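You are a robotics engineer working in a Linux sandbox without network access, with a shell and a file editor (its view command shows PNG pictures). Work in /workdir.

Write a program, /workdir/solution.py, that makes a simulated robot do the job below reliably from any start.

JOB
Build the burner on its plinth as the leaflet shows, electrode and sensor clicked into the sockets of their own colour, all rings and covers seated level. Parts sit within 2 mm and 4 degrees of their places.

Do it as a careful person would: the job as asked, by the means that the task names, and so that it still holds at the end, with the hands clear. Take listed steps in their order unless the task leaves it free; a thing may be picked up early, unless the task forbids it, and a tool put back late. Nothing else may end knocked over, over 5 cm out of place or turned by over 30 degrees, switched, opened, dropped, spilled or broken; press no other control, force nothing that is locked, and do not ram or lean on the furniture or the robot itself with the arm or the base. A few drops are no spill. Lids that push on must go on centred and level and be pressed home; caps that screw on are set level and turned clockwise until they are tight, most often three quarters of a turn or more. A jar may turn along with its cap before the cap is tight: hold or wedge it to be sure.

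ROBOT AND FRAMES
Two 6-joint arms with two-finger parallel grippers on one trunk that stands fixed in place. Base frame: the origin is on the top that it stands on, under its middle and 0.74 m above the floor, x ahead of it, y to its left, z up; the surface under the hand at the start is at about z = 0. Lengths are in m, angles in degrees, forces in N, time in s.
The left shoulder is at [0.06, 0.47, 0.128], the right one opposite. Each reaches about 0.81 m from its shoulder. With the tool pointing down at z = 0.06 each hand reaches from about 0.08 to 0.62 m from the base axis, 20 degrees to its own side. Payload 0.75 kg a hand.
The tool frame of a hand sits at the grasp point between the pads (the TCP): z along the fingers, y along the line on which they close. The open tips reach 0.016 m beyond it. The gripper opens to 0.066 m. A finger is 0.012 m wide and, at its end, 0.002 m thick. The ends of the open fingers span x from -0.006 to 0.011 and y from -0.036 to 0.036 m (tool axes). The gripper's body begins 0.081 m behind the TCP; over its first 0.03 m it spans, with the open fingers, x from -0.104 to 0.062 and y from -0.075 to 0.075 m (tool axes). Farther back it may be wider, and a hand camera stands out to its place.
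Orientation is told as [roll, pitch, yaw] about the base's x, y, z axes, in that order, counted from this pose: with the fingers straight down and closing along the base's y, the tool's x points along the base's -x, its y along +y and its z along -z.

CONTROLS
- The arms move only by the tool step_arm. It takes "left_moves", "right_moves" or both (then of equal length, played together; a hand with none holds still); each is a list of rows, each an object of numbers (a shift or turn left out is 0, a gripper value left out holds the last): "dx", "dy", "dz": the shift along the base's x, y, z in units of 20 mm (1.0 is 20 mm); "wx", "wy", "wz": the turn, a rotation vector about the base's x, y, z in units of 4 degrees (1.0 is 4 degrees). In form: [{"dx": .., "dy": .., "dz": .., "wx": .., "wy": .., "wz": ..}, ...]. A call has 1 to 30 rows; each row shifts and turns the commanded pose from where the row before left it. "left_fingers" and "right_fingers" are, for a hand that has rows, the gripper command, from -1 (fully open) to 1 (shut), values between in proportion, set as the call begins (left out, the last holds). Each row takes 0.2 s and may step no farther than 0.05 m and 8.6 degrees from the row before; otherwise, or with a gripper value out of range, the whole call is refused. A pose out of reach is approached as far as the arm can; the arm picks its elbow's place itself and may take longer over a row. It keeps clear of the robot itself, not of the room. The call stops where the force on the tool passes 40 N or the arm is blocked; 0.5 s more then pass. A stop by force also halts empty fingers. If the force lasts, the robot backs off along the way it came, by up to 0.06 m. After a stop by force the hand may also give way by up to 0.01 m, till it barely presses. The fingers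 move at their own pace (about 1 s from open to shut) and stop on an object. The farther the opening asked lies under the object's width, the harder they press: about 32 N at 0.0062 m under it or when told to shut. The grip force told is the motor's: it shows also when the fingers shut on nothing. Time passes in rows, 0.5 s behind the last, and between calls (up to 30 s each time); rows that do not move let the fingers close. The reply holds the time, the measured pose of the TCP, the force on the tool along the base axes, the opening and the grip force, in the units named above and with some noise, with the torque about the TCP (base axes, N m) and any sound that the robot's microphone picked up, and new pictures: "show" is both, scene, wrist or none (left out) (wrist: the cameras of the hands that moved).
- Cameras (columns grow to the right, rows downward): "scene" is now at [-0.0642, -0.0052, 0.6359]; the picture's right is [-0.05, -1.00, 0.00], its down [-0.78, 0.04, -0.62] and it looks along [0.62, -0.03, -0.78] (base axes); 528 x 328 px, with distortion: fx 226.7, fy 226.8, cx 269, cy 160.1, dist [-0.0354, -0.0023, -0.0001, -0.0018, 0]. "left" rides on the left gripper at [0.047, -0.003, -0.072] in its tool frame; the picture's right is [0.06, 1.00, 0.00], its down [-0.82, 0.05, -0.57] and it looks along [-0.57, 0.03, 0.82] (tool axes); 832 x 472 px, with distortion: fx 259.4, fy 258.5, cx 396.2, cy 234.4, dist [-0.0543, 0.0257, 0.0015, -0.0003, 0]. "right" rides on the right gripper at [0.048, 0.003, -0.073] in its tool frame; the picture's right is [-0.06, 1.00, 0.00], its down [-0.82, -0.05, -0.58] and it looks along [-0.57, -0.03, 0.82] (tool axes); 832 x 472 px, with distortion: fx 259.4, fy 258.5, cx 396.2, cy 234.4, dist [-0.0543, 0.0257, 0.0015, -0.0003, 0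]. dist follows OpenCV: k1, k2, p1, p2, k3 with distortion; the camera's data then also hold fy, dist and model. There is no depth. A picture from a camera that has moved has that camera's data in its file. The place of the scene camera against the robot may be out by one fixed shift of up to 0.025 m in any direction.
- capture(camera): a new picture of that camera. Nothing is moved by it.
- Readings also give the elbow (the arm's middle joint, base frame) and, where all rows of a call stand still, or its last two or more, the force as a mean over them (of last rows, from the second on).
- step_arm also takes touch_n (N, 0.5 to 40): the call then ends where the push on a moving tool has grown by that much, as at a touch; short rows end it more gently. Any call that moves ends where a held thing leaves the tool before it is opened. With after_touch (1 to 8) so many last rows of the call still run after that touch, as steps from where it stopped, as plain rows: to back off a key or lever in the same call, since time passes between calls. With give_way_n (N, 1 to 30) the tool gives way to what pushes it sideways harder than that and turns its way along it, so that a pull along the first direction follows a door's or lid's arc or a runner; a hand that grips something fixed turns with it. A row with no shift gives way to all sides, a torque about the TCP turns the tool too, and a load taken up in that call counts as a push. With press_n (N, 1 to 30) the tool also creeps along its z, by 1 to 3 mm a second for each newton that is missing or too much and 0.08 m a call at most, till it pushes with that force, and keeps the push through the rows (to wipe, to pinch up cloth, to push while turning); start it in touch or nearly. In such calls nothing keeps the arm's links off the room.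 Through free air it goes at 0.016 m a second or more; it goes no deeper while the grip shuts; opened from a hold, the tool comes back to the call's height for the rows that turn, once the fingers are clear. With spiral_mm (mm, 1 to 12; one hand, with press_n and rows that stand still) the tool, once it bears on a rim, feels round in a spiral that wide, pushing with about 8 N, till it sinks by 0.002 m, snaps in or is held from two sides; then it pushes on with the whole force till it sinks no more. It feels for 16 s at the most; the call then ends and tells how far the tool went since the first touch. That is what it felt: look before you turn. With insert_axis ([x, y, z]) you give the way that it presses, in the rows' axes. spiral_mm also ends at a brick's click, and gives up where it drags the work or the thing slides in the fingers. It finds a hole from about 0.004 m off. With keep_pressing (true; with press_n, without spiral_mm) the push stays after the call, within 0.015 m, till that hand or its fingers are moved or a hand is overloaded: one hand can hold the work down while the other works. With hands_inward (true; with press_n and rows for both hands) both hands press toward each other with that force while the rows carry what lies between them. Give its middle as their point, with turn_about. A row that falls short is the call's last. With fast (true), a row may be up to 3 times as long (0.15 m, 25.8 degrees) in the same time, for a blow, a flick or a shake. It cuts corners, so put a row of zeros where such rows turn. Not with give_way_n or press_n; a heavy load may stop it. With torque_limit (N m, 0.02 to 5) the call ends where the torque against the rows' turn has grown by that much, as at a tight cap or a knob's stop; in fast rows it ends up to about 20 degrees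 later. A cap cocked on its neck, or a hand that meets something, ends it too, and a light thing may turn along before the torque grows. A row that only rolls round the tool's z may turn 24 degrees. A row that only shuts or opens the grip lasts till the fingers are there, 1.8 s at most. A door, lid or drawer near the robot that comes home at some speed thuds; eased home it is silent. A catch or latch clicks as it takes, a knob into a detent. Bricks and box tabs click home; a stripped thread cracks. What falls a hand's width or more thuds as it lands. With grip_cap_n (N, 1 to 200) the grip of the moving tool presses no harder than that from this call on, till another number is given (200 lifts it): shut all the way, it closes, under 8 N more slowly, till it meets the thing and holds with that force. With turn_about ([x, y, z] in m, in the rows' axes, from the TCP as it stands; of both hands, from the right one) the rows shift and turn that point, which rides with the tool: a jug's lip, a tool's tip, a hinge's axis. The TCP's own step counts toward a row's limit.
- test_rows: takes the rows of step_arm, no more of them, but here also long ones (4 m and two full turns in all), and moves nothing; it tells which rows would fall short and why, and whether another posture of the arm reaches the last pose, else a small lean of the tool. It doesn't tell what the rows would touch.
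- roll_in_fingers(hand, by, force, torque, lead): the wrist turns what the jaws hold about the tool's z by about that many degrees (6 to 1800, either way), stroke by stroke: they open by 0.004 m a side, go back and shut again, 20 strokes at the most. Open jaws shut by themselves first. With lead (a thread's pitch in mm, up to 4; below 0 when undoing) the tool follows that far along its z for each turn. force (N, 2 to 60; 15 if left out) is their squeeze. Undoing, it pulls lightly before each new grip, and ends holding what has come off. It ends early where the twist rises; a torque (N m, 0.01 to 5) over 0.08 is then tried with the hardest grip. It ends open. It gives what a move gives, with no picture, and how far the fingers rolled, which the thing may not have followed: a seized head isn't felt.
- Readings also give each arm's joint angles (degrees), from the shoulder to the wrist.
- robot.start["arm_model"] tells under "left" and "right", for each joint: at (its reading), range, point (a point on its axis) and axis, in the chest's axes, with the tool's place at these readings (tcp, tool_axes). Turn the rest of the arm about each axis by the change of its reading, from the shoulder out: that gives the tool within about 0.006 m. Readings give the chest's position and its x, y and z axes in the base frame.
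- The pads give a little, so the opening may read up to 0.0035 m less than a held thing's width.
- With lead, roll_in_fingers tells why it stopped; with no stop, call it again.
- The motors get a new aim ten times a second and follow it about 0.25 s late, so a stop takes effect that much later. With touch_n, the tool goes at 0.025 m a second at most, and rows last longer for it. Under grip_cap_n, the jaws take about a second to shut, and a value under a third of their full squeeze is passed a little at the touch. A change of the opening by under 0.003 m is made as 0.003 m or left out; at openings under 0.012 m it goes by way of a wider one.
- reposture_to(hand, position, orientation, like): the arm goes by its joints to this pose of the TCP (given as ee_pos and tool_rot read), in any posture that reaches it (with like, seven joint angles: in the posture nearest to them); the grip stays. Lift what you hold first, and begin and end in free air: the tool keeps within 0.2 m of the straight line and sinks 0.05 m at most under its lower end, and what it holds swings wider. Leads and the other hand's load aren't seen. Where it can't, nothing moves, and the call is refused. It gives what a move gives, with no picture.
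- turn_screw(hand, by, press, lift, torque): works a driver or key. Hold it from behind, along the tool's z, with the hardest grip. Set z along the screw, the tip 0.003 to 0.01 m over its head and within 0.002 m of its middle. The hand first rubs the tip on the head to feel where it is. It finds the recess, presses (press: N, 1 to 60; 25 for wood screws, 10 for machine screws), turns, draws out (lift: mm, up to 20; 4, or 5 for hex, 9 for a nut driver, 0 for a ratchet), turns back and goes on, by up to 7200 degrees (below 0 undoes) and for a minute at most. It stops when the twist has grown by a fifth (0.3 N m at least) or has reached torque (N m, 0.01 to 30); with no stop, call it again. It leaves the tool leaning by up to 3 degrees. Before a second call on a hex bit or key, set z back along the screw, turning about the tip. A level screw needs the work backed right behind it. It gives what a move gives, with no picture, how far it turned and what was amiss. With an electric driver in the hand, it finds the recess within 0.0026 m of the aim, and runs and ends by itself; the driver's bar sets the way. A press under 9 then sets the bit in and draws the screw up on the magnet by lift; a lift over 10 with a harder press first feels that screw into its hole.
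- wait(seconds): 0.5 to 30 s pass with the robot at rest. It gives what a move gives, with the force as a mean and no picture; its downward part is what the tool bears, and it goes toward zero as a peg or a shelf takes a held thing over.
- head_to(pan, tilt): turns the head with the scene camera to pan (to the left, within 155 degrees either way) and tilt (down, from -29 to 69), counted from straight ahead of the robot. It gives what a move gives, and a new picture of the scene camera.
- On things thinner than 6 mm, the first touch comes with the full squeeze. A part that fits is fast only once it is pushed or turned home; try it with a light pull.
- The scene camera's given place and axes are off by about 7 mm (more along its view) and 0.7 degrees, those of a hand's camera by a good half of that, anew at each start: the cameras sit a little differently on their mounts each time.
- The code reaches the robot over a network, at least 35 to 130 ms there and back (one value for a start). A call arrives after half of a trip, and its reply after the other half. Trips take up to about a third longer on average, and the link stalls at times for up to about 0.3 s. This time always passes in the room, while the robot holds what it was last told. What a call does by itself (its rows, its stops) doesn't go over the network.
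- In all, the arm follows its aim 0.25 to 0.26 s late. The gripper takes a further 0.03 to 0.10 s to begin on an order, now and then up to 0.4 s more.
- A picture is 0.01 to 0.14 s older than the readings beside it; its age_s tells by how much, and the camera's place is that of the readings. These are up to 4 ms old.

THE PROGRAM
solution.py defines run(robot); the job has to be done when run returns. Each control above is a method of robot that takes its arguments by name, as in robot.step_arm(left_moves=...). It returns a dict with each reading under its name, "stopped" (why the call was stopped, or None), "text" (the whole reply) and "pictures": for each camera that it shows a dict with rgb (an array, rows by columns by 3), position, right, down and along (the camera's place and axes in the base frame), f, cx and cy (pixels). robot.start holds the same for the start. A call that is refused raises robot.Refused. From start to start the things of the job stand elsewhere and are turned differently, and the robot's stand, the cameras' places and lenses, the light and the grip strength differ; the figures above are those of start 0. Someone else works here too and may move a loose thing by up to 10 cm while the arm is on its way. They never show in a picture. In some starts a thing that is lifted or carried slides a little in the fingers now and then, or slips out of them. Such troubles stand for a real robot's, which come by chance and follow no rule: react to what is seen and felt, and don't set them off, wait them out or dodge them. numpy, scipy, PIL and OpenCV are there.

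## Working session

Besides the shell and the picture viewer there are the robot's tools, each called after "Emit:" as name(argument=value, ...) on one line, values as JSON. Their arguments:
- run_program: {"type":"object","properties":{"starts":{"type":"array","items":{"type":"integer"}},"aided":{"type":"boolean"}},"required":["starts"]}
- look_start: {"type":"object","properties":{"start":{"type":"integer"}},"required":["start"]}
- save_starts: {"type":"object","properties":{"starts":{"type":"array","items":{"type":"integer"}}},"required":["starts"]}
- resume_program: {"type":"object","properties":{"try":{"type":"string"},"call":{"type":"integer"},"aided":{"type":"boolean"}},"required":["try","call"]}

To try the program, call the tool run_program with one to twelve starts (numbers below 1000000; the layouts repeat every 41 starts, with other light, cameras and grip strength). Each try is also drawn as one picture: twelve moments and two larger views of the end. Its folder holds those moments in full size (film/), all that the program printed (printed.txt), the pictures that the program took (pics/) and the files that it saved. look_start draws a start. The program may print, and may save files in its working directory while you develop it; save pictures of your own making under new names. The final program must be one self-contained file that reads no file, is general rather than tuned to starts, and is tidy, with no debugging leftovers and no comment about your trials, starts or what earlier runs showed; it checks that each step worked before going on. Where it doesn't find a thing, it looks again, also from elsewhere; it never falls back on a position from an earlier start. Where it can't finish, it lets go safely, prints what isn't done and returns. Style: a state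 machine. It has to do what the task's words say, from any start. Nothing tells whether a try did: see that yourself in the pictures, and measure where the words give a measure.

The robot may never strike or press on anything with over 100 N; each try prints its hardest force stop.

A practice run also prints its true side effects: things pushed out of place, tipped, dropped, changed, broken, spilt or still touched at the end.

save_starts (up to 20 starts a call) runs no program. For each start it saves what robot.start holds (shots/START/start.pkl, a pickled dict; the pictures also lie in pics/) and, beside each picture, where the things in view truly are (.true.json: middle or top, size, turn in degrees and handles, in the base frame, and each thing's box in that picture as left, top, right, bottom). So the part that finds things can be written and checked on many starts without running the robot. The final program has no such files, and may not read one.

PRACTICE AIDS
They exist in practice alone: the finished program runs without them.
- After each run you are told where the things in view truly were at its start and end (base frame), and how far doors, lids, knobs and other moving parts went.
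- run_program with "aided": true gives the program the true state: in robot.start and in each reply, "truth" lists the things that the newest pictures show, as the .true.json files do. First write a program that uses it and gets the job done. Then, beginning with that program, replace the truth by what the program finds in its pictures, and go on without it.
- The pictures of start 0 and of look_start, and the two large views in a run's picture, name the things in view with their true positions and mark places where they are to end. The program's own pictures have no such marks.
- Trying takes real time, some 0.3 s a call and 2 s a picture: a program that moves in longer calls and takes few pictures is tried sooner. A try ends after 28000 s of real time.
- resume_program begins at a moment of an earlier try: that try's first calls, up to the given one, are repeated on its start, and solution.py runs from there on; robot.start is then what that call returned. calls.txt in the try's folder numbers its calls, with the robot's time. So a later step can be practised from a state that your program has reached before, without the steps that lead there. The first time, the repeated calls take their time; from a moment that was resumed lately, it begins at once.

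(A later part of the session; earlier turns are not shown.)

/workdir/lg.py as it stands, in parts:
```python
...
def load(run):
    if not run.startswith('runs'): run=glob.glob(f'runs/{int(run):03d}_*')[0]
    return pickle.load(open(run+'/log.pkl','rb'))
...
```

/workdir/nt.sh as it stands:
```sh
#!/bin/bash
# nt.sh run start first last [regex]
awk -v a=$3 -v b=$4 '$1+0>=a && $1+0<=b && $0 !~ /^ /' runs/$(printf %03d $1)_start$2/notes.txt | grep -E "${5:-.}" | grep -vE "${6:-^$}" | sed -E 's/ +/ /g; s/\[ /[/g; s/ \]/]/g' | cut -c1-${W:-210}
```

```bash
cd /workdir && cat harness.py; ls runs | tail -12; ls ex*.py; for s in 0 9 17 20 26 30 39; do echo "--- $s"; W=170 ./nt.sh 20 $s 0 2000 'aligned|inserted|felt|TROUBLE|!!' | head -14; done
```

```text
# ================================================================ development harness
import os, pickle, time, traceback, glob
np.set_printoptions(precision=3, suppress=True, linewidth=200)
LOG = []
NOTES = None
def fmt(g): return str(np.round(g[:3] / MM, 1)) + str(np.round(g[3:] / DEG, 2))
def trace(*a):
    clock = next((o['clock'] for _, _, o in LOG[::-1] if 'clock' in o), 0)
    print(len(LOG) - 1, clock, *a, file=NOTES, flush=True)
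def trace_view(v): v.call = len(LOG) - 1
def trace_tint(s, t): s.tint = np.round(t, 2)
def trace_keep(b): pickle.dump(([(a.errors, a.mount) for a in b.arms], b.plinth), open('cal.pkl', 'wb'))
def trace_search(*a): pass
def trace_(*a): pass
DRAWN = []
def trace_draw(views, shape, frame, at=None):
    for v in views:
        if not hasattr(v, 'call'): continue
        pts = v.pixels(carry(frame, v.outline(shape, frame)[0]))
        centre = carry(frame, UP * shape.height / 2 if at is None else at)
        size = 0.03 if at is not None else max(shape.radius * 1.25, shape.height * 0.7)
        DRAWN.append((v.call, v.arm.side, np.float32(pts), v.pixels(centre), size * 259 / np.linalg.norm(centre - v.frame[:3, 3])))
class Recorder:
    def __init__(s, robot, past=()):
        s.robot = robot; s.past = list(past)
        s.start = s.past.pop(0)[2] if s.past else robot.start
        s.Refused = robot.Refused if robot else RuntimeError
        LOG.append(('start', {}, s.start))
    def __getattr__(s, name):
        def call(**k):
            if s.past:
                n, k0, o = s.past.pop(0)
                assert n == name, ('replay differs', len(LOG), n, name)
            elif s.robot is None: raise KeyboardInterrupt
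            else: o = getattr(s.robot, name)(**k); o['wall'] = time.time()
            LOG.append((name, k, dict(o, pictures={c: {x: y for x, y in p.items() if x != 'rgb'} for c, p in (o.get('pictures') or {}).items()})))
            return o
        return call
real_run = run
def run(robot):
    global NOTES
    NOTES = open('notes.txt', 'w')
    try: real_run(Recorder(robot))
    except Exception: trace(traceback.format_exc()); print(traceback.format_exc()[-600:])
    finally: pickle.dump(LOG, open('log.pkl', 'wb')); pickle.dump(DRAWN, open('drawn.pkl', 'wb'))
019_start34
019_start6
020_start0
020_start12
020_start17
020_start20
020_start26
020_start3
020_start30
020_start39
020_start6
020_start9
ex1.py
ex10.py
ex11.py
ex12.py
ex2.py
ex3.py
ex4.py
ex5.py
ex6.py
ex7.py
ex8.py
ex9.py
--- 0
102 180.7 aligned [0.8 0.1 14.6][-0.76 -1.1 -0.14]
103 183.6 inserted [0.2 0. 0.6][-0.11 -0.05 -0.] [-0.6 -0.9 5.1]
144 234.8 aligned [0.4 -0.1 16.][0.28 -1.03 0.34]
145 237.8 inserted [-0.8 1.4 8.][0.94 -0.2 0.34] [-4.3 -9.6 12.]
146 254.5 felt [1.4 0.8 1.2][0.48 -0.61 1.24] [5.7 9.3 15.7]
155 263.7 !! stopped in row 2 (right hand): the force on the tool passed its limit at 40 N (the readings are from after the stop); the commanded pose is now the measured 
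156 281.3 felt [7.1 1.3 -4.2][-0.06 -3.16 1.47] [-10.1 -7.6 13.5]
174 299.0 aligned [-0.8 0.4 8.8][-6.03 -10.45 0.61]
175 301.3 inserted [-2.6 1.2 -4.2][-5.43 -9.2 0.65] [-4.2 -8.3 0.]
184 315.7 !! stopped in row 2 (right hand): it sank and bears again, or is held from two sides; the commanded pose is now the measured one []
184 315.7 felt [-14.7 -0.9 -24.7][-3.31 -5.99 0.86] [-3.5 -6.8 -2.1]
200 332.8 aligned [0.2 0.6 15.9][5.81 10.08 10.08]
201 335.7 inserted [-2.5 2.3 -2.3][6.89 11.67 10.07] [-0.1 -0.4 3.9]
210 357.2 felt [-4. 15.8 -21.8][8.63 15.1 8.34] [-1.9 -14.4 5.2]
--- 9
97 171.1 aligned [-1.4 0.8 16.2][0.57 1.33 0.36]
98 174.0 inserted [-1. 1.1 6.4][0.21 0.73 0.37] [-4.4 -6.3 7.5]
99 179.2 !! stopped in row 2 (right hand): it sank and bears again, or is held from two sides; the commanded pose is now the measured one []
99 179.2 felt [-1.8 1. -1.8][0.02 0.65 0.34] [1.9 2.5 0.3]
142 232.8 aligned [-1. 0.8 15.2][0.82 0.28 1.11]
143 235.5 inserted [-0.3 0.1 -0.6][0.16 -0.81 1.12] [-2.7 -4.3 2.1]
152 260.2 felt [6.2 -3.2 -6.2][-2.78 -5.38 0.68] [-6.5 -16.9 16.4]
170 279.7 aligned [0.7 -0.4 7.7][-3.77 -7.04 -1.77]
171 281.8 inserted [1.1 -1.7 -0.9][-4.37 -7.6 -1.75] [1.9 2.3 5.5]
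180 306.7 felt [6.7 -6.7 -15.5][-7.2 -11.18 -2.59] [-5.2 -9.2 12.]
198 325.7 aligned [-3.3 3.6 64.4][5.55 -2.11 56.84]
199 332.3 inserted [2.6 -3.8 -6.6][-2.69 -3.36 57.43] [1.7 0.4 3.7]
208 351.4 felt [18.1 -10.9 -30.6][-5.8 -3.54 59.7] [2.4 10.1 13.1]
228 375.3 aligned [9.3 -5.3 21.9][-3.89 -7.95 -1.42]
--- 17
74 137.8 TROUBLE it is not on its seat
107 199.1 TROUBLE it is not on its seat
140 260.0 TROUBLE it is not on its seat
202 352.5 aligned [1.3 1.1 14.9][-1.52 0.92 -1.74]
203 355.4 inserted [0.7 0.8 9.7][-1.22 0.68 -1.64] [-5.5 -10.5 13.9]
204 363.8 !! stopped in row 2 (right hand): it sank and bears again, or is held from two sides; the commanded pose is now the measured one []
204 363.8 felt [-2.3 -2.9 -0.1][-0.55 0.7 -1.79] [-1.4 -4.9 -4.7]
213 373.7 !! stopped in row 2 (right hand): it sank and bears again, or is held from two sides; the commanded pose is now the measured one []
213 373.7 felt [-0.7 -1. -4.1][-0.04 0.41 -1.58] [-2.7 -6.9 -5.5]
255 429.2 aligned [-0.4 -0.6 15.1][-0.6 0.67 -0.46]
256 432.3 inserted [0.2 0.6 0.4][0.67 -0.04 -0.43] [-2. -3.8 5.8]
265 456.7 felt [1.5 3.1 -6.6][3.49 -2.27 -1.04] [4.4 15.6 12.9]
277 469.4 aligned [-0.5 -0.5 15.9][-0.86 0.64 0.28]
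278 472.5 inserted [0.7 -0.8 4.8][-0.08 0.14 0.21] [-3.3 -4.5 11.1]
--- 20
101 186.9 aligned [0.6 0.5 14.3][0.37 -0.34 -0.15]
102 189.6 inserted [0.3 0.5 7.][-0.04 0.11 -0.25] [0.6 -2.1 7.8]
103 191.8 !! stopped in row 2 (right hand): it sank and bears again, or is held from two sides; the commanded pose is now the measured one []
103 191.8 felt [0.6 0.8 -1.4][-0.05 0.13 -0.33] [3.2 6.1 4.8]
146 248.1 aligned [0.6 0.7 13.2][1.29 0.15 1.43]
147 250.7 inserted [-0.4 0.7 0.7][0.74 0.76 1.4] [0.8 0.9 4.1]
156 276.0 felt [-5.6 -7. -5.6][-2.96 3.7 1.62] [4.5 7.8 11.6]
171 292.8 aligned [0.2 0.4 19.1][9.68 -9.34 1.19]
172 295.8 inserted [-1.5 -2.1 -0.4][8.21 -8.31 1.18] [-1.9 -5.9 3.1]
181 305.7 !! stopped in row 2 (right hand): the held thing left the tool; the commanded pose is now the measured one []
181 305.7 felt [-9.6 -6.5 -11.3][6.4 -6.26 1.54] [6.6 14.2 2.8]
184 310.4 TROUBLE it is not between the fingers
246 419.6 aligned [0.5 0.7 15.9][1.18 -0.49 -0.02]
247 422.4 inserted [-1.3 -0.7 2.3][0.14 0.63 -0.1] [-6.6 -10. 4.4]
--- 26
21 35.5 TROUBLE the left arm could not be trued on the plinth
128 215.2 aligned [-0.1 0.5 16.5][0.66 0.76 -0.05]
129 217.9 inserted [-0.7 0. 7.6][0.17 0.63 -0.13] [-5.7 -6.5 5.4]
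130 219.7 !! stopped in row 2 (right hand): it sank and bears again, or is held from two sides; the commanded pose is now the measured one []
130 219.7 felt [-0.4 0. -0.3][-0.22 0.42 -0.16] [0.8 2.3 0.9]
173 271.5 aligned [0.7 -2.1 12.9][0.24 0.18 -1.98]
174 274.0 inserted [-0. -2.2 8.2][0.07 0.06 -1.95] [-10.1 -13.7 7.3]
175 281.7 !! stopped in row 2 (right hand): it sank and bears again, or is held from two sides; the commanded pose is now the measured one []
175 281.7 felt [-1.2 0.5 0.9][0.82 0.36 -1.78] [1.7 0.8 1.4]
184 306.1 felt [1.7 -3.1 -5.3][-2.17 -1.91 -3.04] [5.7 6.2 17.3]
205 326.7 aligned [-1.7 2.2 6.9][20.45 15.19 -1.58]
206 328.8 inserted [0.6 -0.1 -2.1][19.52 14.57 -1.3] [-2.4 -3.3 1.9]
215 346.8 !! stopped in row 2 (right hand): it sank and bears again, or is held from two sides; the commanded pose is now the measured one []
215 346.8 felt [13.9 -1.7 -25.5][16.57 11.07 -1.7] [9.7 13.3 6.9]
--- 30
99 173.1 aligned [-1.1 0.3 16.6][0.31 1.59 0.]
100 176.1 inserted [-1.1 0.2 1.3][-0.34 0.8 -0.09] [3.3 4.8 10.4]
149 238.6 aligned [-1.4 0.4 15.3][0.06 1.07 -0.17]
150 241.6 inserted [-1.1 0. 0.4][-0.53 0.16 -0.17] [-6.9 -10.8 4.2]
159 261.4 !! stopped in row 2 (right hand): the force on the tool passed its limit at 40 N (the readings are from after the stop); the commanded pose is now the measured 
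159 261.4 felt [3.4 -2.9 -5.7][-3.3 -5.88 -1.32] [5. 7. 5.3]
170 273.6 aligned [-1.8 0.4 15.2][0.11 0.08 1.11]
171 276.5 inserted [-2.5 -1. 2.4][-0.66 -0.52 1.06] [-1. -2. 9.3]
181 302.4 felt [-4.8 -3.1 -6.4][-3.17 -5. 1.63] [-10.8 -18. 11.3]
198 322.1 aligned [0.5 -1.7 3.8][9. 13.01 -8.]
199 324.1 inserted [1.3 -2.4 -0.9][8.7 12.58 -8.16] [-1.3 -0.6 2.8]
208 338.3 !! stopped in row 2 (right hand): it sank and bears again, or is held from two sides; the commanded pose is now the measured one []
208 338.3 felt [13.7 -6.3 -27.7][6.76 8.2 -8.22] [6.7 10.3 7.3]
229 362.1 aligned [-1.2 0.6 16.4][0.82 0.99 -0.46]
--- 39
103 175.0 aligned [-0.1 0.1 16.7][1.03 1.3 0.16]
104 178.0 inserted [0.5 -1.1 9.5][0.42 0.81 0.13] [-0.3 -0.7 16.2]
105 190.1 !! stopped in row 2 (right hand): it sank and bears again, or is held from two sides; the commanded pose is now the measured one []
105 190.1 felt [4.9 -1.8 -2.4][-0.43 0.71 0.5] [-1.6 -1.7 -1.]
114 215.0 felt [7.5 3.9 -2.6][-1.59 -2.28 -0.7] [10.9 11.9 13.1]
139 239.9 aligned [-0.7 1.2 14.7][0.71 1.13 -2.08]
140 242.6 inserted [1.4 1.4 6.1][0.38 0.06 -2.05] [-7.1 -13.4 6.3]
141 251.5 !! stopped in row 2 (right hand): it sank and bears again, or is held from two sides; the commanded pose is now the measured one []
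141 251.5 felt [-6.6 2.6 -1.1][0.54 0.52 -2.05] [6.1 9.6 6.5]
150 276.2 felt [-5.1 2.2 -1.5][-0.68 -2.4 -2.98] [-7.2 -15.8 12.9]
160 287.3 aligned [-0.7 0.2 15.][0.21 0.21 -0.26]
161 290.0 inserted [0. 0.7 0.5][-0.16 -0.81 -0.29] [-1.4 -3.2 6.]
170 314.8 felt [3.4 -3. -0.][-2.26 -4.67 -0.91] [8.4 11.9 13.5]
189 333.5 aligned [-0.9 0.9 15.5][-0.33 1.16 -3.3]
```

```bash
cd /workdir && W=190 ./nt.sh 20 9 130 156; echo; W=190 ./nt.sh 20 20 138 158;  echo; W=190 ./nt.sh 20 30 140 162
```

```text
130 221.6 hold 0.44 68 [-1.1 -0.6 -0.3][0.88 0.54 -0.19] slid 0.49 [-0.6 -0.6 -2.1][0.94 -0.23 -0.2]
130 221.6 plinth 0.66 592 [-0.1 0.1 0.2][-0.01 0.06 0.09]
130 221.6 == align flame sensor
133 225.5 hover -0.6 1 drag 1.21
135 227.1 hold 0.45 68 [-1. 0.5 -0.3][-0.61 0.43 0.13] slid 0.45 [-0.6 0.6 -1.9][-0.71 -0.37 0.15]
135 227.1 plinth 0.59 437 [-0.2 0.1 0.1][0.02 0.01 -0.04]
141 232.0 steer (2.0, 1.1) 034 (1.9, 0.8) 34 (1.7, 0.8) 4 (2.4, 0.2) 34 (0.7, 0.6) 34 (0.7, 0.6) 3 (0.4, 0.6) [-0.2 -0.3 0.][-0.58 0.35 -1.05]
142 232.8 hold 0.46 68 [-0.8 0.1 -0.3][-0.05 1.13 0.01] slid 0.45 [-0.6 0. -1.8][0. -0.24 -0.]
142 232.8 plinth 0.58 447 [-0.3 -0.3 0.3][-0.05 0.01 -0.07]
142 232.8 aligned [-1. 0.8 15.2][0.82 0.28 1.11]
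142 232.8 == insert flame sensor
143 235.5 inserted [-0.3 0.1 -0.6][0.16 -0.81 1.12] [-2.7 -4.3 2.1]
143 235.5 == click flame sensor
144 236.5 pressed [-0.4 0.1 -0.8][0.16 -0.81 1.12] [1.3 -0.1 6.4]
145 237.5 pressed [-0.4 0.3 -0.9][0.16 -0.82 1.11] [2.9 4. 12.9]
146 238.5 pressed [-0.5 0.3 -1.1][0.15 -0.83 1.11] [2.4 2.8 17.1]
147 239.5 pressed [0.1 0. -3.4][-0.03 -1.12 1.12] [-0.6 -2.8 13.7]
148 240.4 pressed [0.4 -0.3 -5.4][-0.16 -1.3 1.08] [4.6 7.1 20.3]
149 241.4 pressed [0.5 -0.4 -5.4][-0.17 -1.31 1.08] [1.8 1.6 21.7]
150 242.4 pressed [0.5 -0.3 -5.5][-0.27 -1.22 1.13] [0.8 2. 23.8]
151 243.4 pressed [0.6 -0.5 -5.5][-0.32 -1.21 1.12] [3.9 4.7 30.6]
152 260.2 felt [6.2 -3.2 -6.2][-2.78 -5.38 0.68] [-6.5 -16.9 16.4]
152 260.2 == withdraw flame sensor
155 263.4 hold 0.1 68 [-0.1 -0.1 0.][0.04 -0.48 -0.01] slid 0.16 [-4.6 0.1 9.6][-0.21 -14.34 0.02]
155 263.4 plinth 0.72 450 [0.1 -0.5 -0.5][-0.06 -0.04 -0.05]
155 263.4 == align flame sensor

138 241.2 hover -2.3 3 drag 1.29
140 242.9 hold 0.38 68 [0.2 0.7 0.1][-0.81 -0.12 0.17] slid 0.38 [0.2 0.7 0.1][-0.81 -0.12 0.17]
140 242.9 plinth 0.51 523 [-0.1 0.1 0.5][0.08 -0.08 -0.02]
145 247.2 steer (1.5, 0.6) 34 (0.9, 0.7) 4 (0.9, 0.7) 4 (0.6, 0.8) 45 (1.1, 0.6) 4 (0.3, 0.6) [-0.2 -0.2 -0.][-0.67 -0.4 -1.43]
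146 248.1 hold 0.39 68 [0.1 0.8 0.][-1.04 -0.3 0.22] slid 0.32 [3.8 -0. 0.9][0.01 9.41 -0.]
146 248.1 plinth 0.51 530 [-0.1 0.1 0.][-0.03 0.04 -0.01]
146 248.1 aligned [0.6 0.7 13.2][1.29 0.15 1.43]
146 248.1 == insert flame sensor
147 250.7 inserted [-0.4 0.7 0.7][0.74 0.76 1.4] [0.8 0.9 4.1]
147 250.7 == click flame sensor
148 251.7 pressed [-0.4 0.6 0.][0.72 0.77 1.4] [-1.5 -1.9 5.5]
149 252.8 pressed [-0.4 0.6 -0.1][0.72 0.77 1.4] [5.4 9.7 13.6]
150 253.8 pressed [-0.6 0.4 -1.2][0.72 0.77 1.39] [0.4 2.8 14.2]
151 254.9 pressed [-0.9 -0.4 -4.][0.29 1.13 1.44] [0.9 2.8 15.3]
152 256.0 pressed [-1.1 -0.3 -4.7][0.34 1.1 1.44] [-4.9 -7.2 13.6]
153 257.0 pressed [-1. -0.3 -4.7][0.46 1.01 1.38] [8.7 14.9 26.3]
154 258.2 pressed [-1.1 -0.3 -4.8][0.59 0.92 1.42] [0.7 2.6 21.8]
155 259.2 pressed [-1.1 -0.4 -4.9][0.54 0.98 1.47] [2.2 2.5 27.2]
156 276.0 felt [-5.6 -7. -5.6][-2.96 3.7 1.62] [4.5 7.8 11.6]
156 276.0 == withdraw flame sensor

141 231.7 hold 0.57 72 [-0. 0.3 -0.][-0.36 1.24 0.08] slid 0.53 [0.2 0.3 -0.7][-0.35 0.55 0.07]
141 231.7 plinth 0.57 476 [-0.3 -0. 0.3][0.06 -0.01 -0.08]
146 236.1 steer (2.1, 0.0) 34 (1.0, 0.3) 3 (1.4, 0.6) 34 (1.3, 0.6) 34 (1.6, 0.2) 3 (0.4, 0.3) [-0.3 0.2 -0.][-0.32 -0.11 0.18]
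147 236.9 hold 0.58 72 [-0. 0.3 -0.][-0.34 1.31 0.07] slid 0.58 [-0. 0.3 -0.][-0.34 1.31 0.07]
147 236.9 plinth 0.59 436 [0. 0.3 0.2][-0.02 0. 0.04]
148 237.8 steer (0.9, 0.2) 34 (0.3, 0.4) [0.3 0. -0.][-0.33 -0.41 0.26]
149 238.6 hold 0.55 72 [-0.1 0.2 -0.][-0.28 1.13 0.06] slid 0.51 [-0. -0.5 -0.7][0.87 0.2 -0.18]
149 238.6 plinth 0.57 489 [0.2 -0.3 -0.2][-0.03 -0.05 -0.09]
149 238.6 aligned [-1.4 0.4 15.3][0.06 1.07 -0.17]
149 238.6 == insert flame sensor
150 241.6 inserted [-1.1 0. 0.4][-0.53 0.16 -0.17] [-6.9 -10.8 4.2]
150 241.6 == click flame sensor
151 242.6 pressed [-1.1 0.1 0.3][-0.57 0.12 -0.22] [-7.5 -12.2 7.9]
152 243.6 pressed [-1.4 0.1 -0.9][-0.73 -0.19 -0.26] [-7.1 -13.1 10.8]
153 244.6 pressed [-1.5 0.3 -1.4][-0.71 -0.17 -0.26] [2.3 3.5 18.]
154 245.6 pressed [-0.8 -0.1 -4.9][-0.87 -0.47 -0.35] [2.7 3. 18.8]
155 246.6 pressed [-0.7 -0.1 -4.9][-0.86 -0.47 -0.39] [5. 6.1 25.2]
156 247.6 pressed [-0.7 0.1 -4.9][-0.81 -0.46 -0.39] [5.5 7.1 26.6]
157 248.7 pressed [-0.8 0.1 -5.][-0.75 -0.47 -0.37] [8.1 13.2 32.]
158 249.7 pressed [-0.8 0.1 -5.][-0.73 -0.42 -0.37] [6.7 10.6 34.5]
159 261.4 !! stopped in row 2 (right hand): the force on the tool passed its limit at 40 N (the readings are from after the stop); the commanded pose is now the measured one []
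159 261.4 felt [3.4 -2.9 -5.7][-3.3 -5.88 -1.32] [5. 7. 5.3]
159 261.4 == withdraw flame sensor
162 265.6 hold 0.21 71 [-0.7 -0.4 -0.3][0.75 -0.5 -0.16] slid 0.21 [-3.8 0.1 7.7][1.05 -12.86 -0.11]
162 265.6 plinth 0.62 587 [-0. -0. -0.1][0.1 0.02 0.09]
162 265.6 == align flame sensor
```

```bash
cd /workdir && for s in 6 3 12 0 20 26 30; do echo "--- $s"; W=150 ./nt.sh 20 $s 0 175 'inserted|pressed|heard|felt|grip 0 ' | head -24; done
```

```text
--- 6
87 163.8 grip 0 0.0086
107 186.3 inserted [-0.5 0.3 1.5][0.16 0.75 -0.15] [-5.6 -10.1 5.1]
110 189.2 heard ['heard: snap']
110 189.2 pressed [-0.5 0.6 0.6][0.06 0.79 -0.16] [-6.6 -10.7 15.6]
134 220.4 grip 0 0.0086
148 238.2 inserted [-0.1 -0.3 1.8][-0.77 -0.32 0.09] [1.1 0.4 4.2]
150 240.1 pressed [-0.2 0. -1.4][-0.87 -0.5 0.08] [-1.1 -3.8 8.2]
151 241.0 pressed [-0.3 0. -1.5][-0.89 -0.52 0.08] [-1.3 -2.5 11.8]
152 242.0 pressed [-0.2 -0.2 -2.][-0.91 -0.55 0.08] [-3.7 -5.4 14.5]
153 242.9 pressed [-0.3 -0.1 -2.1][-0.93 -0.56 -0.02] [3.5 3.6 17.4]
154 243.9 heard ['heard: snap']
154 243.9 pressed [0.1 -0.2 -5.3][-1.13 -0.83 -0.03] [0.6 -1. 20.5]
--- 3
83 153.7 grip 0 0.0086
108 179.9 inserted [-0. 0.1 0.4][0.57 0.34 -0.57] [-4.9 -11.3 2.7]
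109 180.9 pressed [-0.4 0.2 0.2][0.53 0.39 -0.58] [-0.4 -1.9 8.7]
110 181.8 heard ['heard: snap']
110 181.8 pressed [-0.5 0.3 -1.][0.56 0.4 -0.62] [4.2 7.4 15.5]
136 217.4 grip 0 0.0086
150 236.6 inserted [-0.5 0.1 -0.7][-0.91 -0.67 1.92] [-5.7 -9.2 3.3]
151 237.5 pressed [-0.5 0.2 -0.8][-0.91 -0.67 1.92] [-1.1 -3.6 8.5]
152 238.5 pressed [-0.5 0.2 -0.9][-1.08 -0.57 1.86] [-0.3 -0.6 11.8]
153 239.4 pressed [-0.5 0.2 -1.1][-1.14 -0.57 1.8] [-2.8 -2.8 14.4]
154 240.4 pressed [0.1 -0. -1.3][-1.17 -0.67 1.85] [-1.8 -1.6 17.2]
155 241.4 heard ['heard: snap']
155 241.4 pressed [0.2 -0.4 -5.2][-1.3 -0.91 1.69] [1.9 4. 17.3]
--- 12
118 224.5 grip 0 0.0086
133 244.0 inserted [-0.4 -0.2 1.3][-0.55 0.06 0.24] [-1.5 -3.6 3.5]
135 246.0 pressed [-0.3 -0.1 0.5][-0.53 0.01 0.24] [1.1 2.4 12.8]
136 247.0 pressed [-0.3 -0.1 0.4][-0.55 0.05 0.23] [-2. -2.8 14.]
137 247.9 heard ['heard: snap']
137 247.9 pressed [-0.5 -0.4 -0.6][-0.58 0.02 0.25] [2.6 8.3 17.5]
166 286.4 grip 0 0.0086
--- 0
86 163.2 grip 0 0.0086
103 183.6 inserted [0.2 0. 0.6][-0.11 -0.05 -0.] [-0.6 -0.9 5.1]
104 184.6 pressed [0.2 -0.1 0.5][-0.1 -0.04 -0.01] [0.1 0.1 8.]
105 185.6 pressed [0.1 -0. 0.4][-0.02 -0.07 -0.08] [1. 0. 11.2]
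106 186.6 pressed [0.1 -0. 0.2][-0.02 -0.06 -0.13] [5.7 5.7 17.8]
107 187.5 heard ['heard: snap']
107 187.5 pressed [0.4 -0.3 -0.5][-0.09 -0.12 -0.13] [4.9 5.5 20.6]
131 219.3 grip 0 0.0084
145 237.8 inserted [-0.8 1.4 8.][0.94 -0.2 0.34] [-4.3 -9.6 12.]
146 254.5 felt [1.4 0.8 1.2][0.48 -0.61 1.24] [5.7 9.3 15.7]
148 256.5 pressed [2.1 0.1 0.3][0.53 -1.02 0.25] [5.4 9.2 18.6]
149 257.4 pressed [2.2 0.1 0.2][0.51 -1.06 0.25] [2.2 2.5 17.9]
150 258.4 pressed [1.7 0.3 -1.9][0.63 -0.83 0.16] [2.1 3.9 18.5]
151 259.4 pressed [0.6 0.4 -4.8][0.8 -0.43 0.17] [1.1 0.8 20.6]
152 260.4 pressed [0.4 0.5 -4.8][0.77 -0.4 0.18] [7.4 10. 27.8]
153 261.4 pressed [0.5 0.3 -4.8][0.76 -0.43 0.17] [1.9 1.9 27.8]
154 262.4 pressed [0.5 0.4 -4.8][0.88 -0.5 0.17] [1.6 4. 32.]
155 263.7 pressed [0.5 0.8 -5.][0.94 -0.41 0.19] [-3.4 -6. -2.4]
156 281.3 felt [7.1 1.3 -4.2][-0.06 -3.16 1.47] [-10.1 -7.6 13.5]
175 301.3 inserted [-2.6 1.2 -4.2][-5.43 -9.2 0.65] [-4.2 -8.3 0.]
--- 20
86 169.4 grip 0 0.0087
102 189.6 inserted [0.3 0.5 7.][-0.04 0.11 -0.25] [0.6 -2.1 7.8]
103 191.8 heard ['heard: snap']
103 191.8 felt [0.6 0.8 -1.4][-0.05 0.13 -0.33] [3.2 6.1 4.8]
127 225.9 grip 0 0.0087
147 250.7 inserted [-0.4 0.7 0.7][0.74 0.76 1.4] [0.8 0.9 4.1]
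148 251.7 pressed [-0.4 0.6 0.][0.72 0.77 1.4] [-1.5 -1.9 5.5]
149 252.8 pressed [-0.4 0.6 -0.1][0.72 0.77 1.4] [5.4 9.7 13.6]
150 253.8 pressed [-0.6 0.4 -1.2][0.72 0.77 1.39] [0.4 2.8 14.2]
151 254.9 pressed [-0.9 -0.4 -4.][0.29 1.13 1.44] [0.9 2.8 15.3]
152 256.0 pressed [-1.1 -0.3 -4.7][0.34 1.1 1.44] [-4.9 -7.2 13.6]
153 257.0 pressed [-1. -0.3 -4.7][0.46 1.01 1.38] [8.7 14.9 26.3]
154 258.2 pressed [-1.1 -0.3 -4.8][0.59 0.92 1.42] [0.7 2.6 21.8]
155 259.2 pressed [-1.1 -0.4 -4.9][0.54 0.98 1.47] [2.2 2.5 27.2]
156 276.0 felt [-5.6 -7. -5.6][-2.96 3.7 1.62] [4.5 7.8 11.6]
172 295.8 inserted [-1.5 -2.1 -0.4][8.21 -8.31 1.18] [-1.9 -5.9 3.1]
173 296.8 pressed [-1.2 -1.9 -2.1][8.23 -8.28 1.35] [-2.6 -7.5 6.]
174 297.9 pressed [-1.2 -1.9 -2.][8.29 -8.19 1.32] [-1.4 -3.3 10.2]
175 298.9 pressed [-1.2 -1.8 -2.1][8.31 -8.21 1.27] [7.4 10.8 18.8]
--- 26
106 192.3 grip 0 0.0086
129 217.9 inserted [-0.7 0. 7.6][0.17 0.63 -0.13] [-5.7 -6.5 5.4]
130 219.7 heard ['heard: snap']
130 219.7 felt [-0.4 0. -0.3][-0.22 0.42 -0.16] [0.8 2.3 0.9]
154 251.0 grip 0 0.0086
174 274.0 inserted [-0. -2.2 8.2][0.07 0.06 -1.95] [-10.1 -13.7 7.3]
175 281.7 felt [-1.2 0.5 0.9][0.82 0.36 -1.78] [1.7 0.8 1.4]
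--- 30
83 155.0 grip 0 0.0088
100 176.1 inserted [-1.1 0.2 1.3][-0.34 0.8 -0.09] [3.3 4.8 10.4]
103 179.1 heard ['heard: snap']
103 179.1 pressed [-0.9 0.5 0.3][-0.4 0.67 -0.2] [-3. -3.1 16.3]
130 216.9 grip 0 0.0086
150 241.6 inserted [-1.1 0. 0.4][-0.53 0.16 -0.17] [-6.9 -10.8 4.2]
151 242.6 pressed [-1.1 0.1 0.3][-0.57 0.12 -0.22] [-7.5 -12.2 7.9]
152 243.6 pressed [-1.4 0.1 -0.9][-0.73 -0.19 -0.26] [-7.1 -13.1 10.8]
153 244.6 pressed [-1.5 0.3 -1.4][-0.71 -0.17 -0.26] [2.3 3.5 18.]
154 245.6 pressed [-0.8 -0.1 -4.9][-0.87 -0.47 -0.35] [2.7 3. 18.8]
155 246.6 pressed [-0.7 -0.1 -4.9][-0.86 -0.47 -0.39] [5. 6.1 25.2]
156 247.6 pressed [-0.7 0.1 -4.9][-0.81 -0.46 -0.39] [5.5 7.1 26.6]
157 248.7 pressed [-0.8 0.1 -5.][-0.75 -0.47 -0.37] [8.1 13.2 32.]
158 249.7 pressed [-0.8 0.1 -5.][-0.73 -0.42 -0.37] [6.7 10.6 34.5]
159 261.4 felt [3.4 -2.9 -5.7][-3.3 -5.88 -1.32] [5. 7. 5.3]
171 276.5 inserted [-2.5 -1. 2.4][-0.66 -0.52 1.06] [-1. -2. 9.3]
174 279.6 pressed [-2.8 -0.7 0.5][-0.57 -0.68 1.06] [-4.4 -5.5 15.9]
175 280.6 pressed [-2. -0.8 -5.3][-0.81 -1.07 1.04] [-5.2 -8.7 13.8]
```

```bash
cd /workdir && W=200 ./nt.sh 20 17 35 78 . 'bearing|adjust|swing' | head -40; for s in 9 20 26 30; do echo "--- $s"; W=230 ./nt.sh 20 $s 180 2000 '==|TROUBLE|!!' | tail -22 | head -16; done
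```

```text
39 66.1 mount right 0.9 [0.2 2.8 1.8][-0.18 0.1 0.1]
42 76.4 scene 0.75 [0.245 -0.019 0.007] 6.447157794149364
42 76.4 quarter -172.97055421501517 [np.float64(0.05), np.float64(0.29), np.float64(0.57), np.float64(0.32)]
42 76.4 sockets [0.15 0.42]
42 76.4 == survey None
67 103.3 find plinth 0.58 [0.4 -0.1 0.3][-0.16 -0.01 -0.02]
67 103.3 fixtures 3 0.47 [0.416 -0.387 -0.001]
67 103.3 search black ring 0.62 (array([0.402, -0.245, 0.018]), 1)
67 103.3 search spoked head 0.59 (array([0.327, 0.195, 0.023]), 0)
67 103.3 search brass ring 0.5 (array([0.307, 0.363, 0.02]), 1)
67 103.3 search black cover 0.8 (array([0.178, -0.253, 0.007]), 9)
67 103.3 search brass crown 0.58 (array([0.191, -0.37 , 0.018]), 28)
67 103.3 search mixing tube 0.57 (array([0.167, 0.135, 0.017]), 1)
67 103.3 search spark electrode 0.32 (array([0.281, -0.024, 0.055]), 1)
67 103.3 search flame sensor 0.47 (array([0.386, -0.386, 0.035]), 1)
67 103.3 == choose None
67 103.3 plans [(0.8, 'left', 18, 24), (0.9, 'right', 18, 24), (0.9, 'left', 18, 24), (1.0, 'right', 18, 24)]
67 103.3 == verify spark electrode
74 137.8 plinth 0.61 1144 [-0.3 0.1 0.1][-0.07 -0.16 0.03]
74 137.8 verify 0.18 [1.87 0.13] [-0.9 -2. -4.6][2.6 5.16 0.19] level 0.11 [-1.782 -1.13 -5.138]
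74 137.8 TROUBLE it is not on its seat
74 137.8 == survey spark electrode
--- 9
239 404.5 !! None ["right hand out of reach, approached as far as the arm can: row 1 (row 1: the arm can't take that pose from this posture; short by 0.017 m and 2.0 degrees)"]
241 409.4 == align flame sensor
242 410.3 !! None ['right hand out of reach, approached as far as the arm can: row 1 (row 1: joint 4, 6 at its end (1 is at the shoulder); short by 0.023 m and 1.0 degrees)']
242 410.3 TROUBLE the arm was stopped on its way
242 410.3 == survey flame sensor
243 411.1 !! None ['right hand out of reach, approached as far as the arm can: row 1 (row 1: joint 4, 6 at its end (1 is at the shoulder); short by 0.017 m and 2.0 degrees)']
243 411.1 TROUBLE the arm was stopped on its way
243 411.1 == survey flame sensor
244 411.9 !! None ['right hand out of reach, approached as far as the arm can: row 1 (row 1: joint 4, 6 at its end (1 is at the shoulder); short by 0.018 m and 2.0 degrees)']
244 411.9 TROUBLE the arm was stopped on its way
244 411.9 == survey flame sensor
245 412.9 !! None ['right hand out of reach, approached as far as the arm can: row 1 (row 1: joint 4, 6 at its end (1 is at the shoulder); short by 0.018 m and 2.0 degrees)']
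245 412.9 TROUBLE the arm was stopped on its way
245 412.9 == survey flame sensor
246 413.8 !! None ['right hand out of reach, approached as far as the arm can: row 1 (row 1: joint 4, 6 at its end (1 is at the shoulder); short by 0.018 m and 2.0 degrees)']
246 413.8 TROUBLE the arm was stopped on its way
--- 20
274 468.7 == insert flame sensor
276 473.9 == click flame sensor
283 486.4 == withdraw flame sensor
286 489.3 == align flame sensor
299 507.1 == insert flame sensor
300 511.4 == click flame sensor
308 530.6 !! stopped in row 2 (right hand): it sank and bears again, or is held from two sides; the commanded pose is now the measured one []
308 530.6 == withdraw flame sensor
309 531.8 !! stopped in row 2 (right hand): the force on the tool passed its limit at 47 N (the readings are from after the stop); the commanded pose is now the measured one []
310 532.9 !! stopped in row 3 (right hand): the force on the tool passed its limit at 51 N (the readings are from after the stop); the commanded pose is now the measured one []
311 533.8 == align flame sensor
312 535.2 !! stopped in row 4 (right hand): the force on the tool passed its limit at 52 N (the readings are from after the stop); the commanded pose is now the measured one []
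312 535.2 TROUBLE the arm was stopped on its way
312 535.2 == survey flame sensor
313 536.4 !! stopped in row 3 (right hand): the force on the tool passed its limit at 48 N (the readings are from after the stop); the commanded pose is now the measured one []
313 536.4 TROUBLE the arm was stopped on its way
--- 26
286 464.4 !! stopped in row 2 (right hand): the force on the tool passed its limit at 48 N (the readings are from after the stop); the commanded pose is now the measured one []
289 478.8 !! stopped in row 2 (right hand): it sank and bears again, or is held from two sides; the commanded pose is now the measured one []
289 478.8 == withdraw flame sensor
291 481.6 !! None ['right hand out of reach, approached as far as the arm can: row 6 (row 6: the arm is stretched; short by 0.005 m and 0.0 degrees)']
292 482.7 == align flame sensor
293 484.4 !! None ['right hand out of reach, approached as far as the arm can: row 5 (row 5: the arm is stretched; short by 0.007 m and 3.0 degrees)']
293 484.4 TROUBLE the arm was stopped on its way
293 484.4 == survey flame sensor
294 485.1 !! None ['right hand out of reach, approached as far as the arm can: row 1 (row 1: the arm is stretched; short by 0.026 m and 0.0 degrees)']
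294 485.1 TROUBLE the arm was stopped on its way
294 485.1 == survey flame sensor
295 485.9 !! None ['right hand out of reach, approached as far as the arm can: row 1 (row 1: the arm is stretched; short by 0.03 m and 1.0 degrees)']
295 485.9 TROUBLE the arm was stopped on its way
295 485.9 == survey flame sensor
296 486.7 !! None ['right hand out of reach, approached as far as the arm can: row 1 (row 1: the arm is stretched; short by 0.035 m and 1.0 degrees)']
296 486.7 TROUBLE the arm was stopped on its way
--- 30
292 477.6 !! stopped in row 2 (right hand): it sank and bears again, or is held from two sides; the commanded pose is now the measured one []
292 477.6 == withdraw flame sensor
295 483.8 == align flame sensor
311 499.1 == insert flame sensor
312 502.2 == click flame sensor
321 519.0 !! stopped in row 2 (right hand): it sank and bears again, or is held from two sides; the commanded pose is now the measured one []
321 519.0 == withdraw flame sensor
324 525.4 == align flame sensor
345 544.2 == insert flame sensor
346 547.6 == click flame sensor
355 569.4 !! stopped in row 2 (right hand): it sank and bears again, or is held from two sides; the commanded pose is now the measured one []
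355 569.4 == withdraw flame sensor
358 575.4 == align flame sensor
366 584.0 == insert flame sensor
367 587.1 == click flame sensor
376 604.8 !! stopped in row 2 (right hand): it sank and bears again, or is held from two sides; the commanded pose is now the measured one []
```

```bash
cd /workdir && cat lg.py; python3 - <<'E'
import pickle,numpy as np
L=pickle.load(open('runs/020_start26/log.pkl','rb'))
for i in (289,290,291,292,293,294,295):
    n,k,o=L[i]
    mv=k.get('right_moves')
    print(i,n,len(mv),np.round([sum(r[c] for r in mv)*(20 if c[0]=='d' else 4) for c in ('dx','dy','dz','wx','wy','wz')],1),{a:b for a,b in k.items() if 'moves' not in a},o['right_ee_pos'],o['right_tool_rot'],o['right_joint angles'],o['right_contact_force'])
    if i in(291,294): print(o['text'][:900])
L=pickle.load(open('runs/020_start20/log.pkl','rb'))
for i in range(306,316):
    n,k,o=L[i]
    mv=k.get('right_moves')
    print(i,n,len(mv),np.round([sum(r[c] for r in mv)*(20 if c[0]=='d' else 4) for c in ('dx','dy','dz','wx','wy','wz')],1),{a:b for a,b in k.items() if 'moves' not in a},o['right_ee_pos'],o['right_tool_rot'],o['right_contact_force'])
E
```

```text
import pickle,numpy as np,cv2,glob
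def load(run):
    if not run.startswith('runs'): run=glob.glob(f'runs/{int(run):03d}_*')[0]
    return pickle.load(open(run+'/log.pkl','rb'))
def pics(L):
    out=[]
    for i,(n,k,o) in enumerate(L):
        for c,p in o.get('pictures',{}).items():
            if i>0: out.append(dict(p,cam=c,tag=o.get('tag'),i=i,o=o))
    return out
def tile(ims,cols,out='v/a.png',labels=None):
    ims=[np.ascontiguousarray(i if i.ndim==3 else np.dstack([i]*3)).astype(np.uint8) for i in ims]
    if labels is not None:
        for i,l in zip(ims,labels): cv2.putText(i,str(l),(3,14),0,0.5,(255,255,0),1)
    H=max(i.shape[0] for i in ims);W=max(i.shape[1] for i in ims)
    ims=[np.pad(i,((0,H-i.shape[0]),(0,W-i.shape[1]),(0,0))) for i in ims]
    while len(ims)%cols: ims.append(ims[0]*0)
    cv2.imwrite(out,np.vstack([np.hstack(ims[i:i+cols]) for i in range(0,len(ims),cols)])[:,:,::-1])
def crop(im,u,v,w,h,sc,rot=True):
    M=np.array([[sc,0,w*sc/2-u*sc],[0,sc,h*sc/2-v*sc]],float)
    o=cv2.warpAffine(im,M,(int(w*sc),int(h*sc)),flags=cv2.INTER_CUBIC)
    return o[::-1,::-1] if rot else o

class Lazy(dict):
    def __missing__(s,k):
        if k!='rgb': raise KeyError(k)
        return cv2.imread(s['file'])[:,:,::-1].copy()
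def ld(run,start):
    d=f'/workdir/runs/{int(run):03d}_start{start}';L=pickle.load(open(d+'/log.pkl','rb'))
    F={c:iter(sorted(glob.glob(d+f'/pics/*_{c}.png'),key=lambda f:int(f.split('/')[-1].split('_')[0]))) for c in ('left','right','scene')}
    for n,k,o in L:
        for c,p in list((o.get('pictures') or {}).items()): o['pictures'][c]=Lazy({x:y for x,y in p.items() if x!='rgb'},file=next(F[c],None))
    return L
289 step_arm 2 [ 0.  0.  0. -0.  0.  0.] {'press_n': 16, 'spiral_mm': 3, 'insert_axis': [0, 0, -1]} [0.4026, -0.0145, 0.0506] [5.6, 2.3, 37.4] [51.0, 52.1, 0.0, 41.0, 6.0, 87.9, 13.4] [4.4, 4.8, 2.6]
290 step_arm 2 [-0.4 -0.8 26.  -0.2  0.1  1.1] {} [0.4028, -0.0148, 0.0819] [5.6, 2.1, 38.2] [50.9, 51.9, 0.0, 35.5, 5.9, 93.6, 13.2] [-14.0, -17.4, -2.4]
291 step_arm 6 [ 0.1 -0.9 44.  -0.7  0.5  1. ] {} [0.4029, -0.0162, 0.1227] [5.2, 2.6, 39.3] [50.9, 57.9, 0.0, 15.8, 5.9, 107.8, 13.4] [-6.6, -8.3, 0.0]
clock: 481.6
left_ee_pos: [0.231, 0.4254, 0.2463]
left_tool_rot: [-0.4, -0.5, -2.4]
left_contact_force: [0.4, 0.8, -0.1]
left_ft_torque: [0.0, 0.0, -0.04]
left_opening: 0.0659
left_gripper_force: 0.0
left_joint angles: [14.2, -34.9, 0.0, 117.6, 0.3, 96.7, 11.8]
left_elbow: [-0.0589, 0.4999, 0.4081]
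right_ee_pos: [0.4029, -0.0162, 0.1227]
right_tool_rot: [5.2, 2.6, 39.3]
right_contact_force: [-6.6, -8.3, 0.0]
right_ft_torque: [0.15, -0.24, -0.02]
right_opening: 0.007
right_gripper_force: 29.0
right_joint angles: [50.9, 57.9, 0.0, 15.8, 5.9, 107.8, 13.4]
right_elbow: [0.2399, -0.2482, 0.237]
right hand out of reach, approached as far as the arm can: row 6 (row 6: the arm is stretched; short by 0.005 m and 0.0 degrees)
right joints allow a turn about the tool's z of: [160.0, -180.0]
chest position: [-0.0, -0.0, 0.1279]
chest axes: [[1.0, 0.0, 0.0], [0.0, 1.0, 0.0], [0.0, 0.0, 1.0]]
head pan
292 step_arm 1 [-22.3 -30.4 -10.7  -0.3  -0.4   0.3] {'show': 'wrist'} [0.381, -0.0443, 0.0966] [4.8, 4.0, 39.4] [50.9, 41.7, 0.0, 51.7, 5.6, 89.7, 11.4] [13.8, 16.3, 1.2]
293 step_arm 5 [ 2.7 21.5 18.  -4.8  4.  14. ] {} [0.3811, -0.0304, 0.1236] [4.7, 8.2, 50.7] [52.1, 55.7, 0.0, 20.2, 5.2, 112.1, 3.3] [-9.0, -12.4, -3.3]
294 step_arm 17 [-146.3 -385.9  144.3    2.4   -7.7  -52.2] {} [0.3802, -0.0324, 0.1321] [4.5, 8.6, 51.0] [52.1, 58.9, 0.0, 12.3, 5.3, 117.3, 3.5] [-1.2, -0.8, 1.1]
clock: 485.1
left_ee_pos: [0.231, 0.4254, 0.2463]
left_tool_rot: [-0.4, -0.5, -2.4]
left_contact_force: [0.7, -0.3, 0.2]
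left_ft_torque: [0.0, 0.02, -0.01]
left_opening: 0.0659
left_gripper_force: 0.2
left_joint angles: [14.2, -34.9, 0.0, 117.6, 0.3, 96.7, 11.8]
left_elbow: [-0.0589, 0.4999, 0.4081]
right_ee_pos: [0.3802, -0.0324, 0.1321]
right_tool_rot: [4.5, 8.6, 51.0]
right_contact_force: [-1.2, -0.8, 1.1]
right_ft_torque: [-0.19, 0.1, -0.03]
right_opening: 0.007
right_gripper_force: 28.6
right_joint angles: [52.1, 58.9, 0.0, 12.3, 5.3, 117.3, 3.5]
right_elbow: [0.2369, -0.2431, 0.2319]
right hand out of reach, approached as far as the arm can: row 1 (row 1: the arm is stretched; short by 0.026 m and 0.0 degrees)
right joints allow a turn about the tool's z of: [170.0, -170.0]
chest position: [-0.0, -0.0, 0.1279]
chest axes: [[1.0, 0.0, 0.0], [0.0, 1.0, 0.0], [0.0, 0.0, 1.0]]
head pan
295 step_arm 18 [-145.5 -383.9  135.8    2.8   -7.9  -52.5] {} [0.381, -0.0324, 0.1345] [4.4, 8.2, 50.9] [52.1, 58.7, 0.0, 12.1, 5.2, 117.2, 3.5] [1.0, 3.6, -2.3]
306 step_arm 2 [-1.3 -1.7 -5.7 -0.6  0.4  0.1] {} [0.3659, 0.0064, 0.0578] [2.8, -37.2, 92.0] [2.0, 0.4, 26.0]
307 step_arm 2 [-1.3 -1.7 -5.7 -0.6  0.4  0.1] {} [0.3659, 0.0064, 0.0578] [2.8, -37.3, 91.9] [4.1, -0.1, 33.8]
308 step_arm 2 [ 0.  0.  0.  0.  0. -0.] {'press_n': 16, 'spiral_mm': 3, 'insert_axis': [0, 0, -1]} [0.3683, -0.0021, 0.0538] [4.5, -35.9, 91.0] [-4.7, -5.0, 0.8]
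309 step_arm 2 [-15.   -6.  -80.5  -1.2  -0.1   0.5] {} [0.3677, -0.0028, 0.0539] [2.5, -37.9, 92.5] [-5.9, -6.3, 1.1]
310 step_arm 10 [-13.7  -4.6 -33.8  -0.2  -1.    0.4] {} [0.3675, -0.0028, 0.0536] [-0.1, -40.8, 94.3] [-1.8, -4.6, 4.6]
311 step_arm 1 [-1.3 -8.8 -0.7 -1.2 -0.6 -1.1] {'show': 'wrist'} [0.366, -0.0051, 0.0558] [-0.8, -40.6, 93.9] [10.5, 15.5, 0.9]
312 step_arm 9 [-19.3  14.8 -22.8   6.   -2.2 -25.9] {} [0.3647, -0.0034, 0.0538] [-5.6, -44.0, 95.3] [-3.5, -4.9, 1.4]
313 step_arm 8 [-14.1  -4.7  10.3  -0.1  -1.    0.4] {} [0.3638, -0.0043, 0.0534] [-8.9, -46.1, 98.2] [-6.0, -4.6, -0.1]
314 step_arm 8 [-14.1  -4.6  10.6   0.   -1.1   0.3] {} [0.3635, -0.0046, 0.0533] [-12.4, -48.2, 101.3] [-1.5, -1.7, 1.4]
315 step_arm 8 [-13.9  -4.4  10.5   0.1  -1.1   0.4] {} [0.363, -0.004, 0.0528] [-17.0, -50.8, 104.9] [-2.0, -2.5, 2.4]
```

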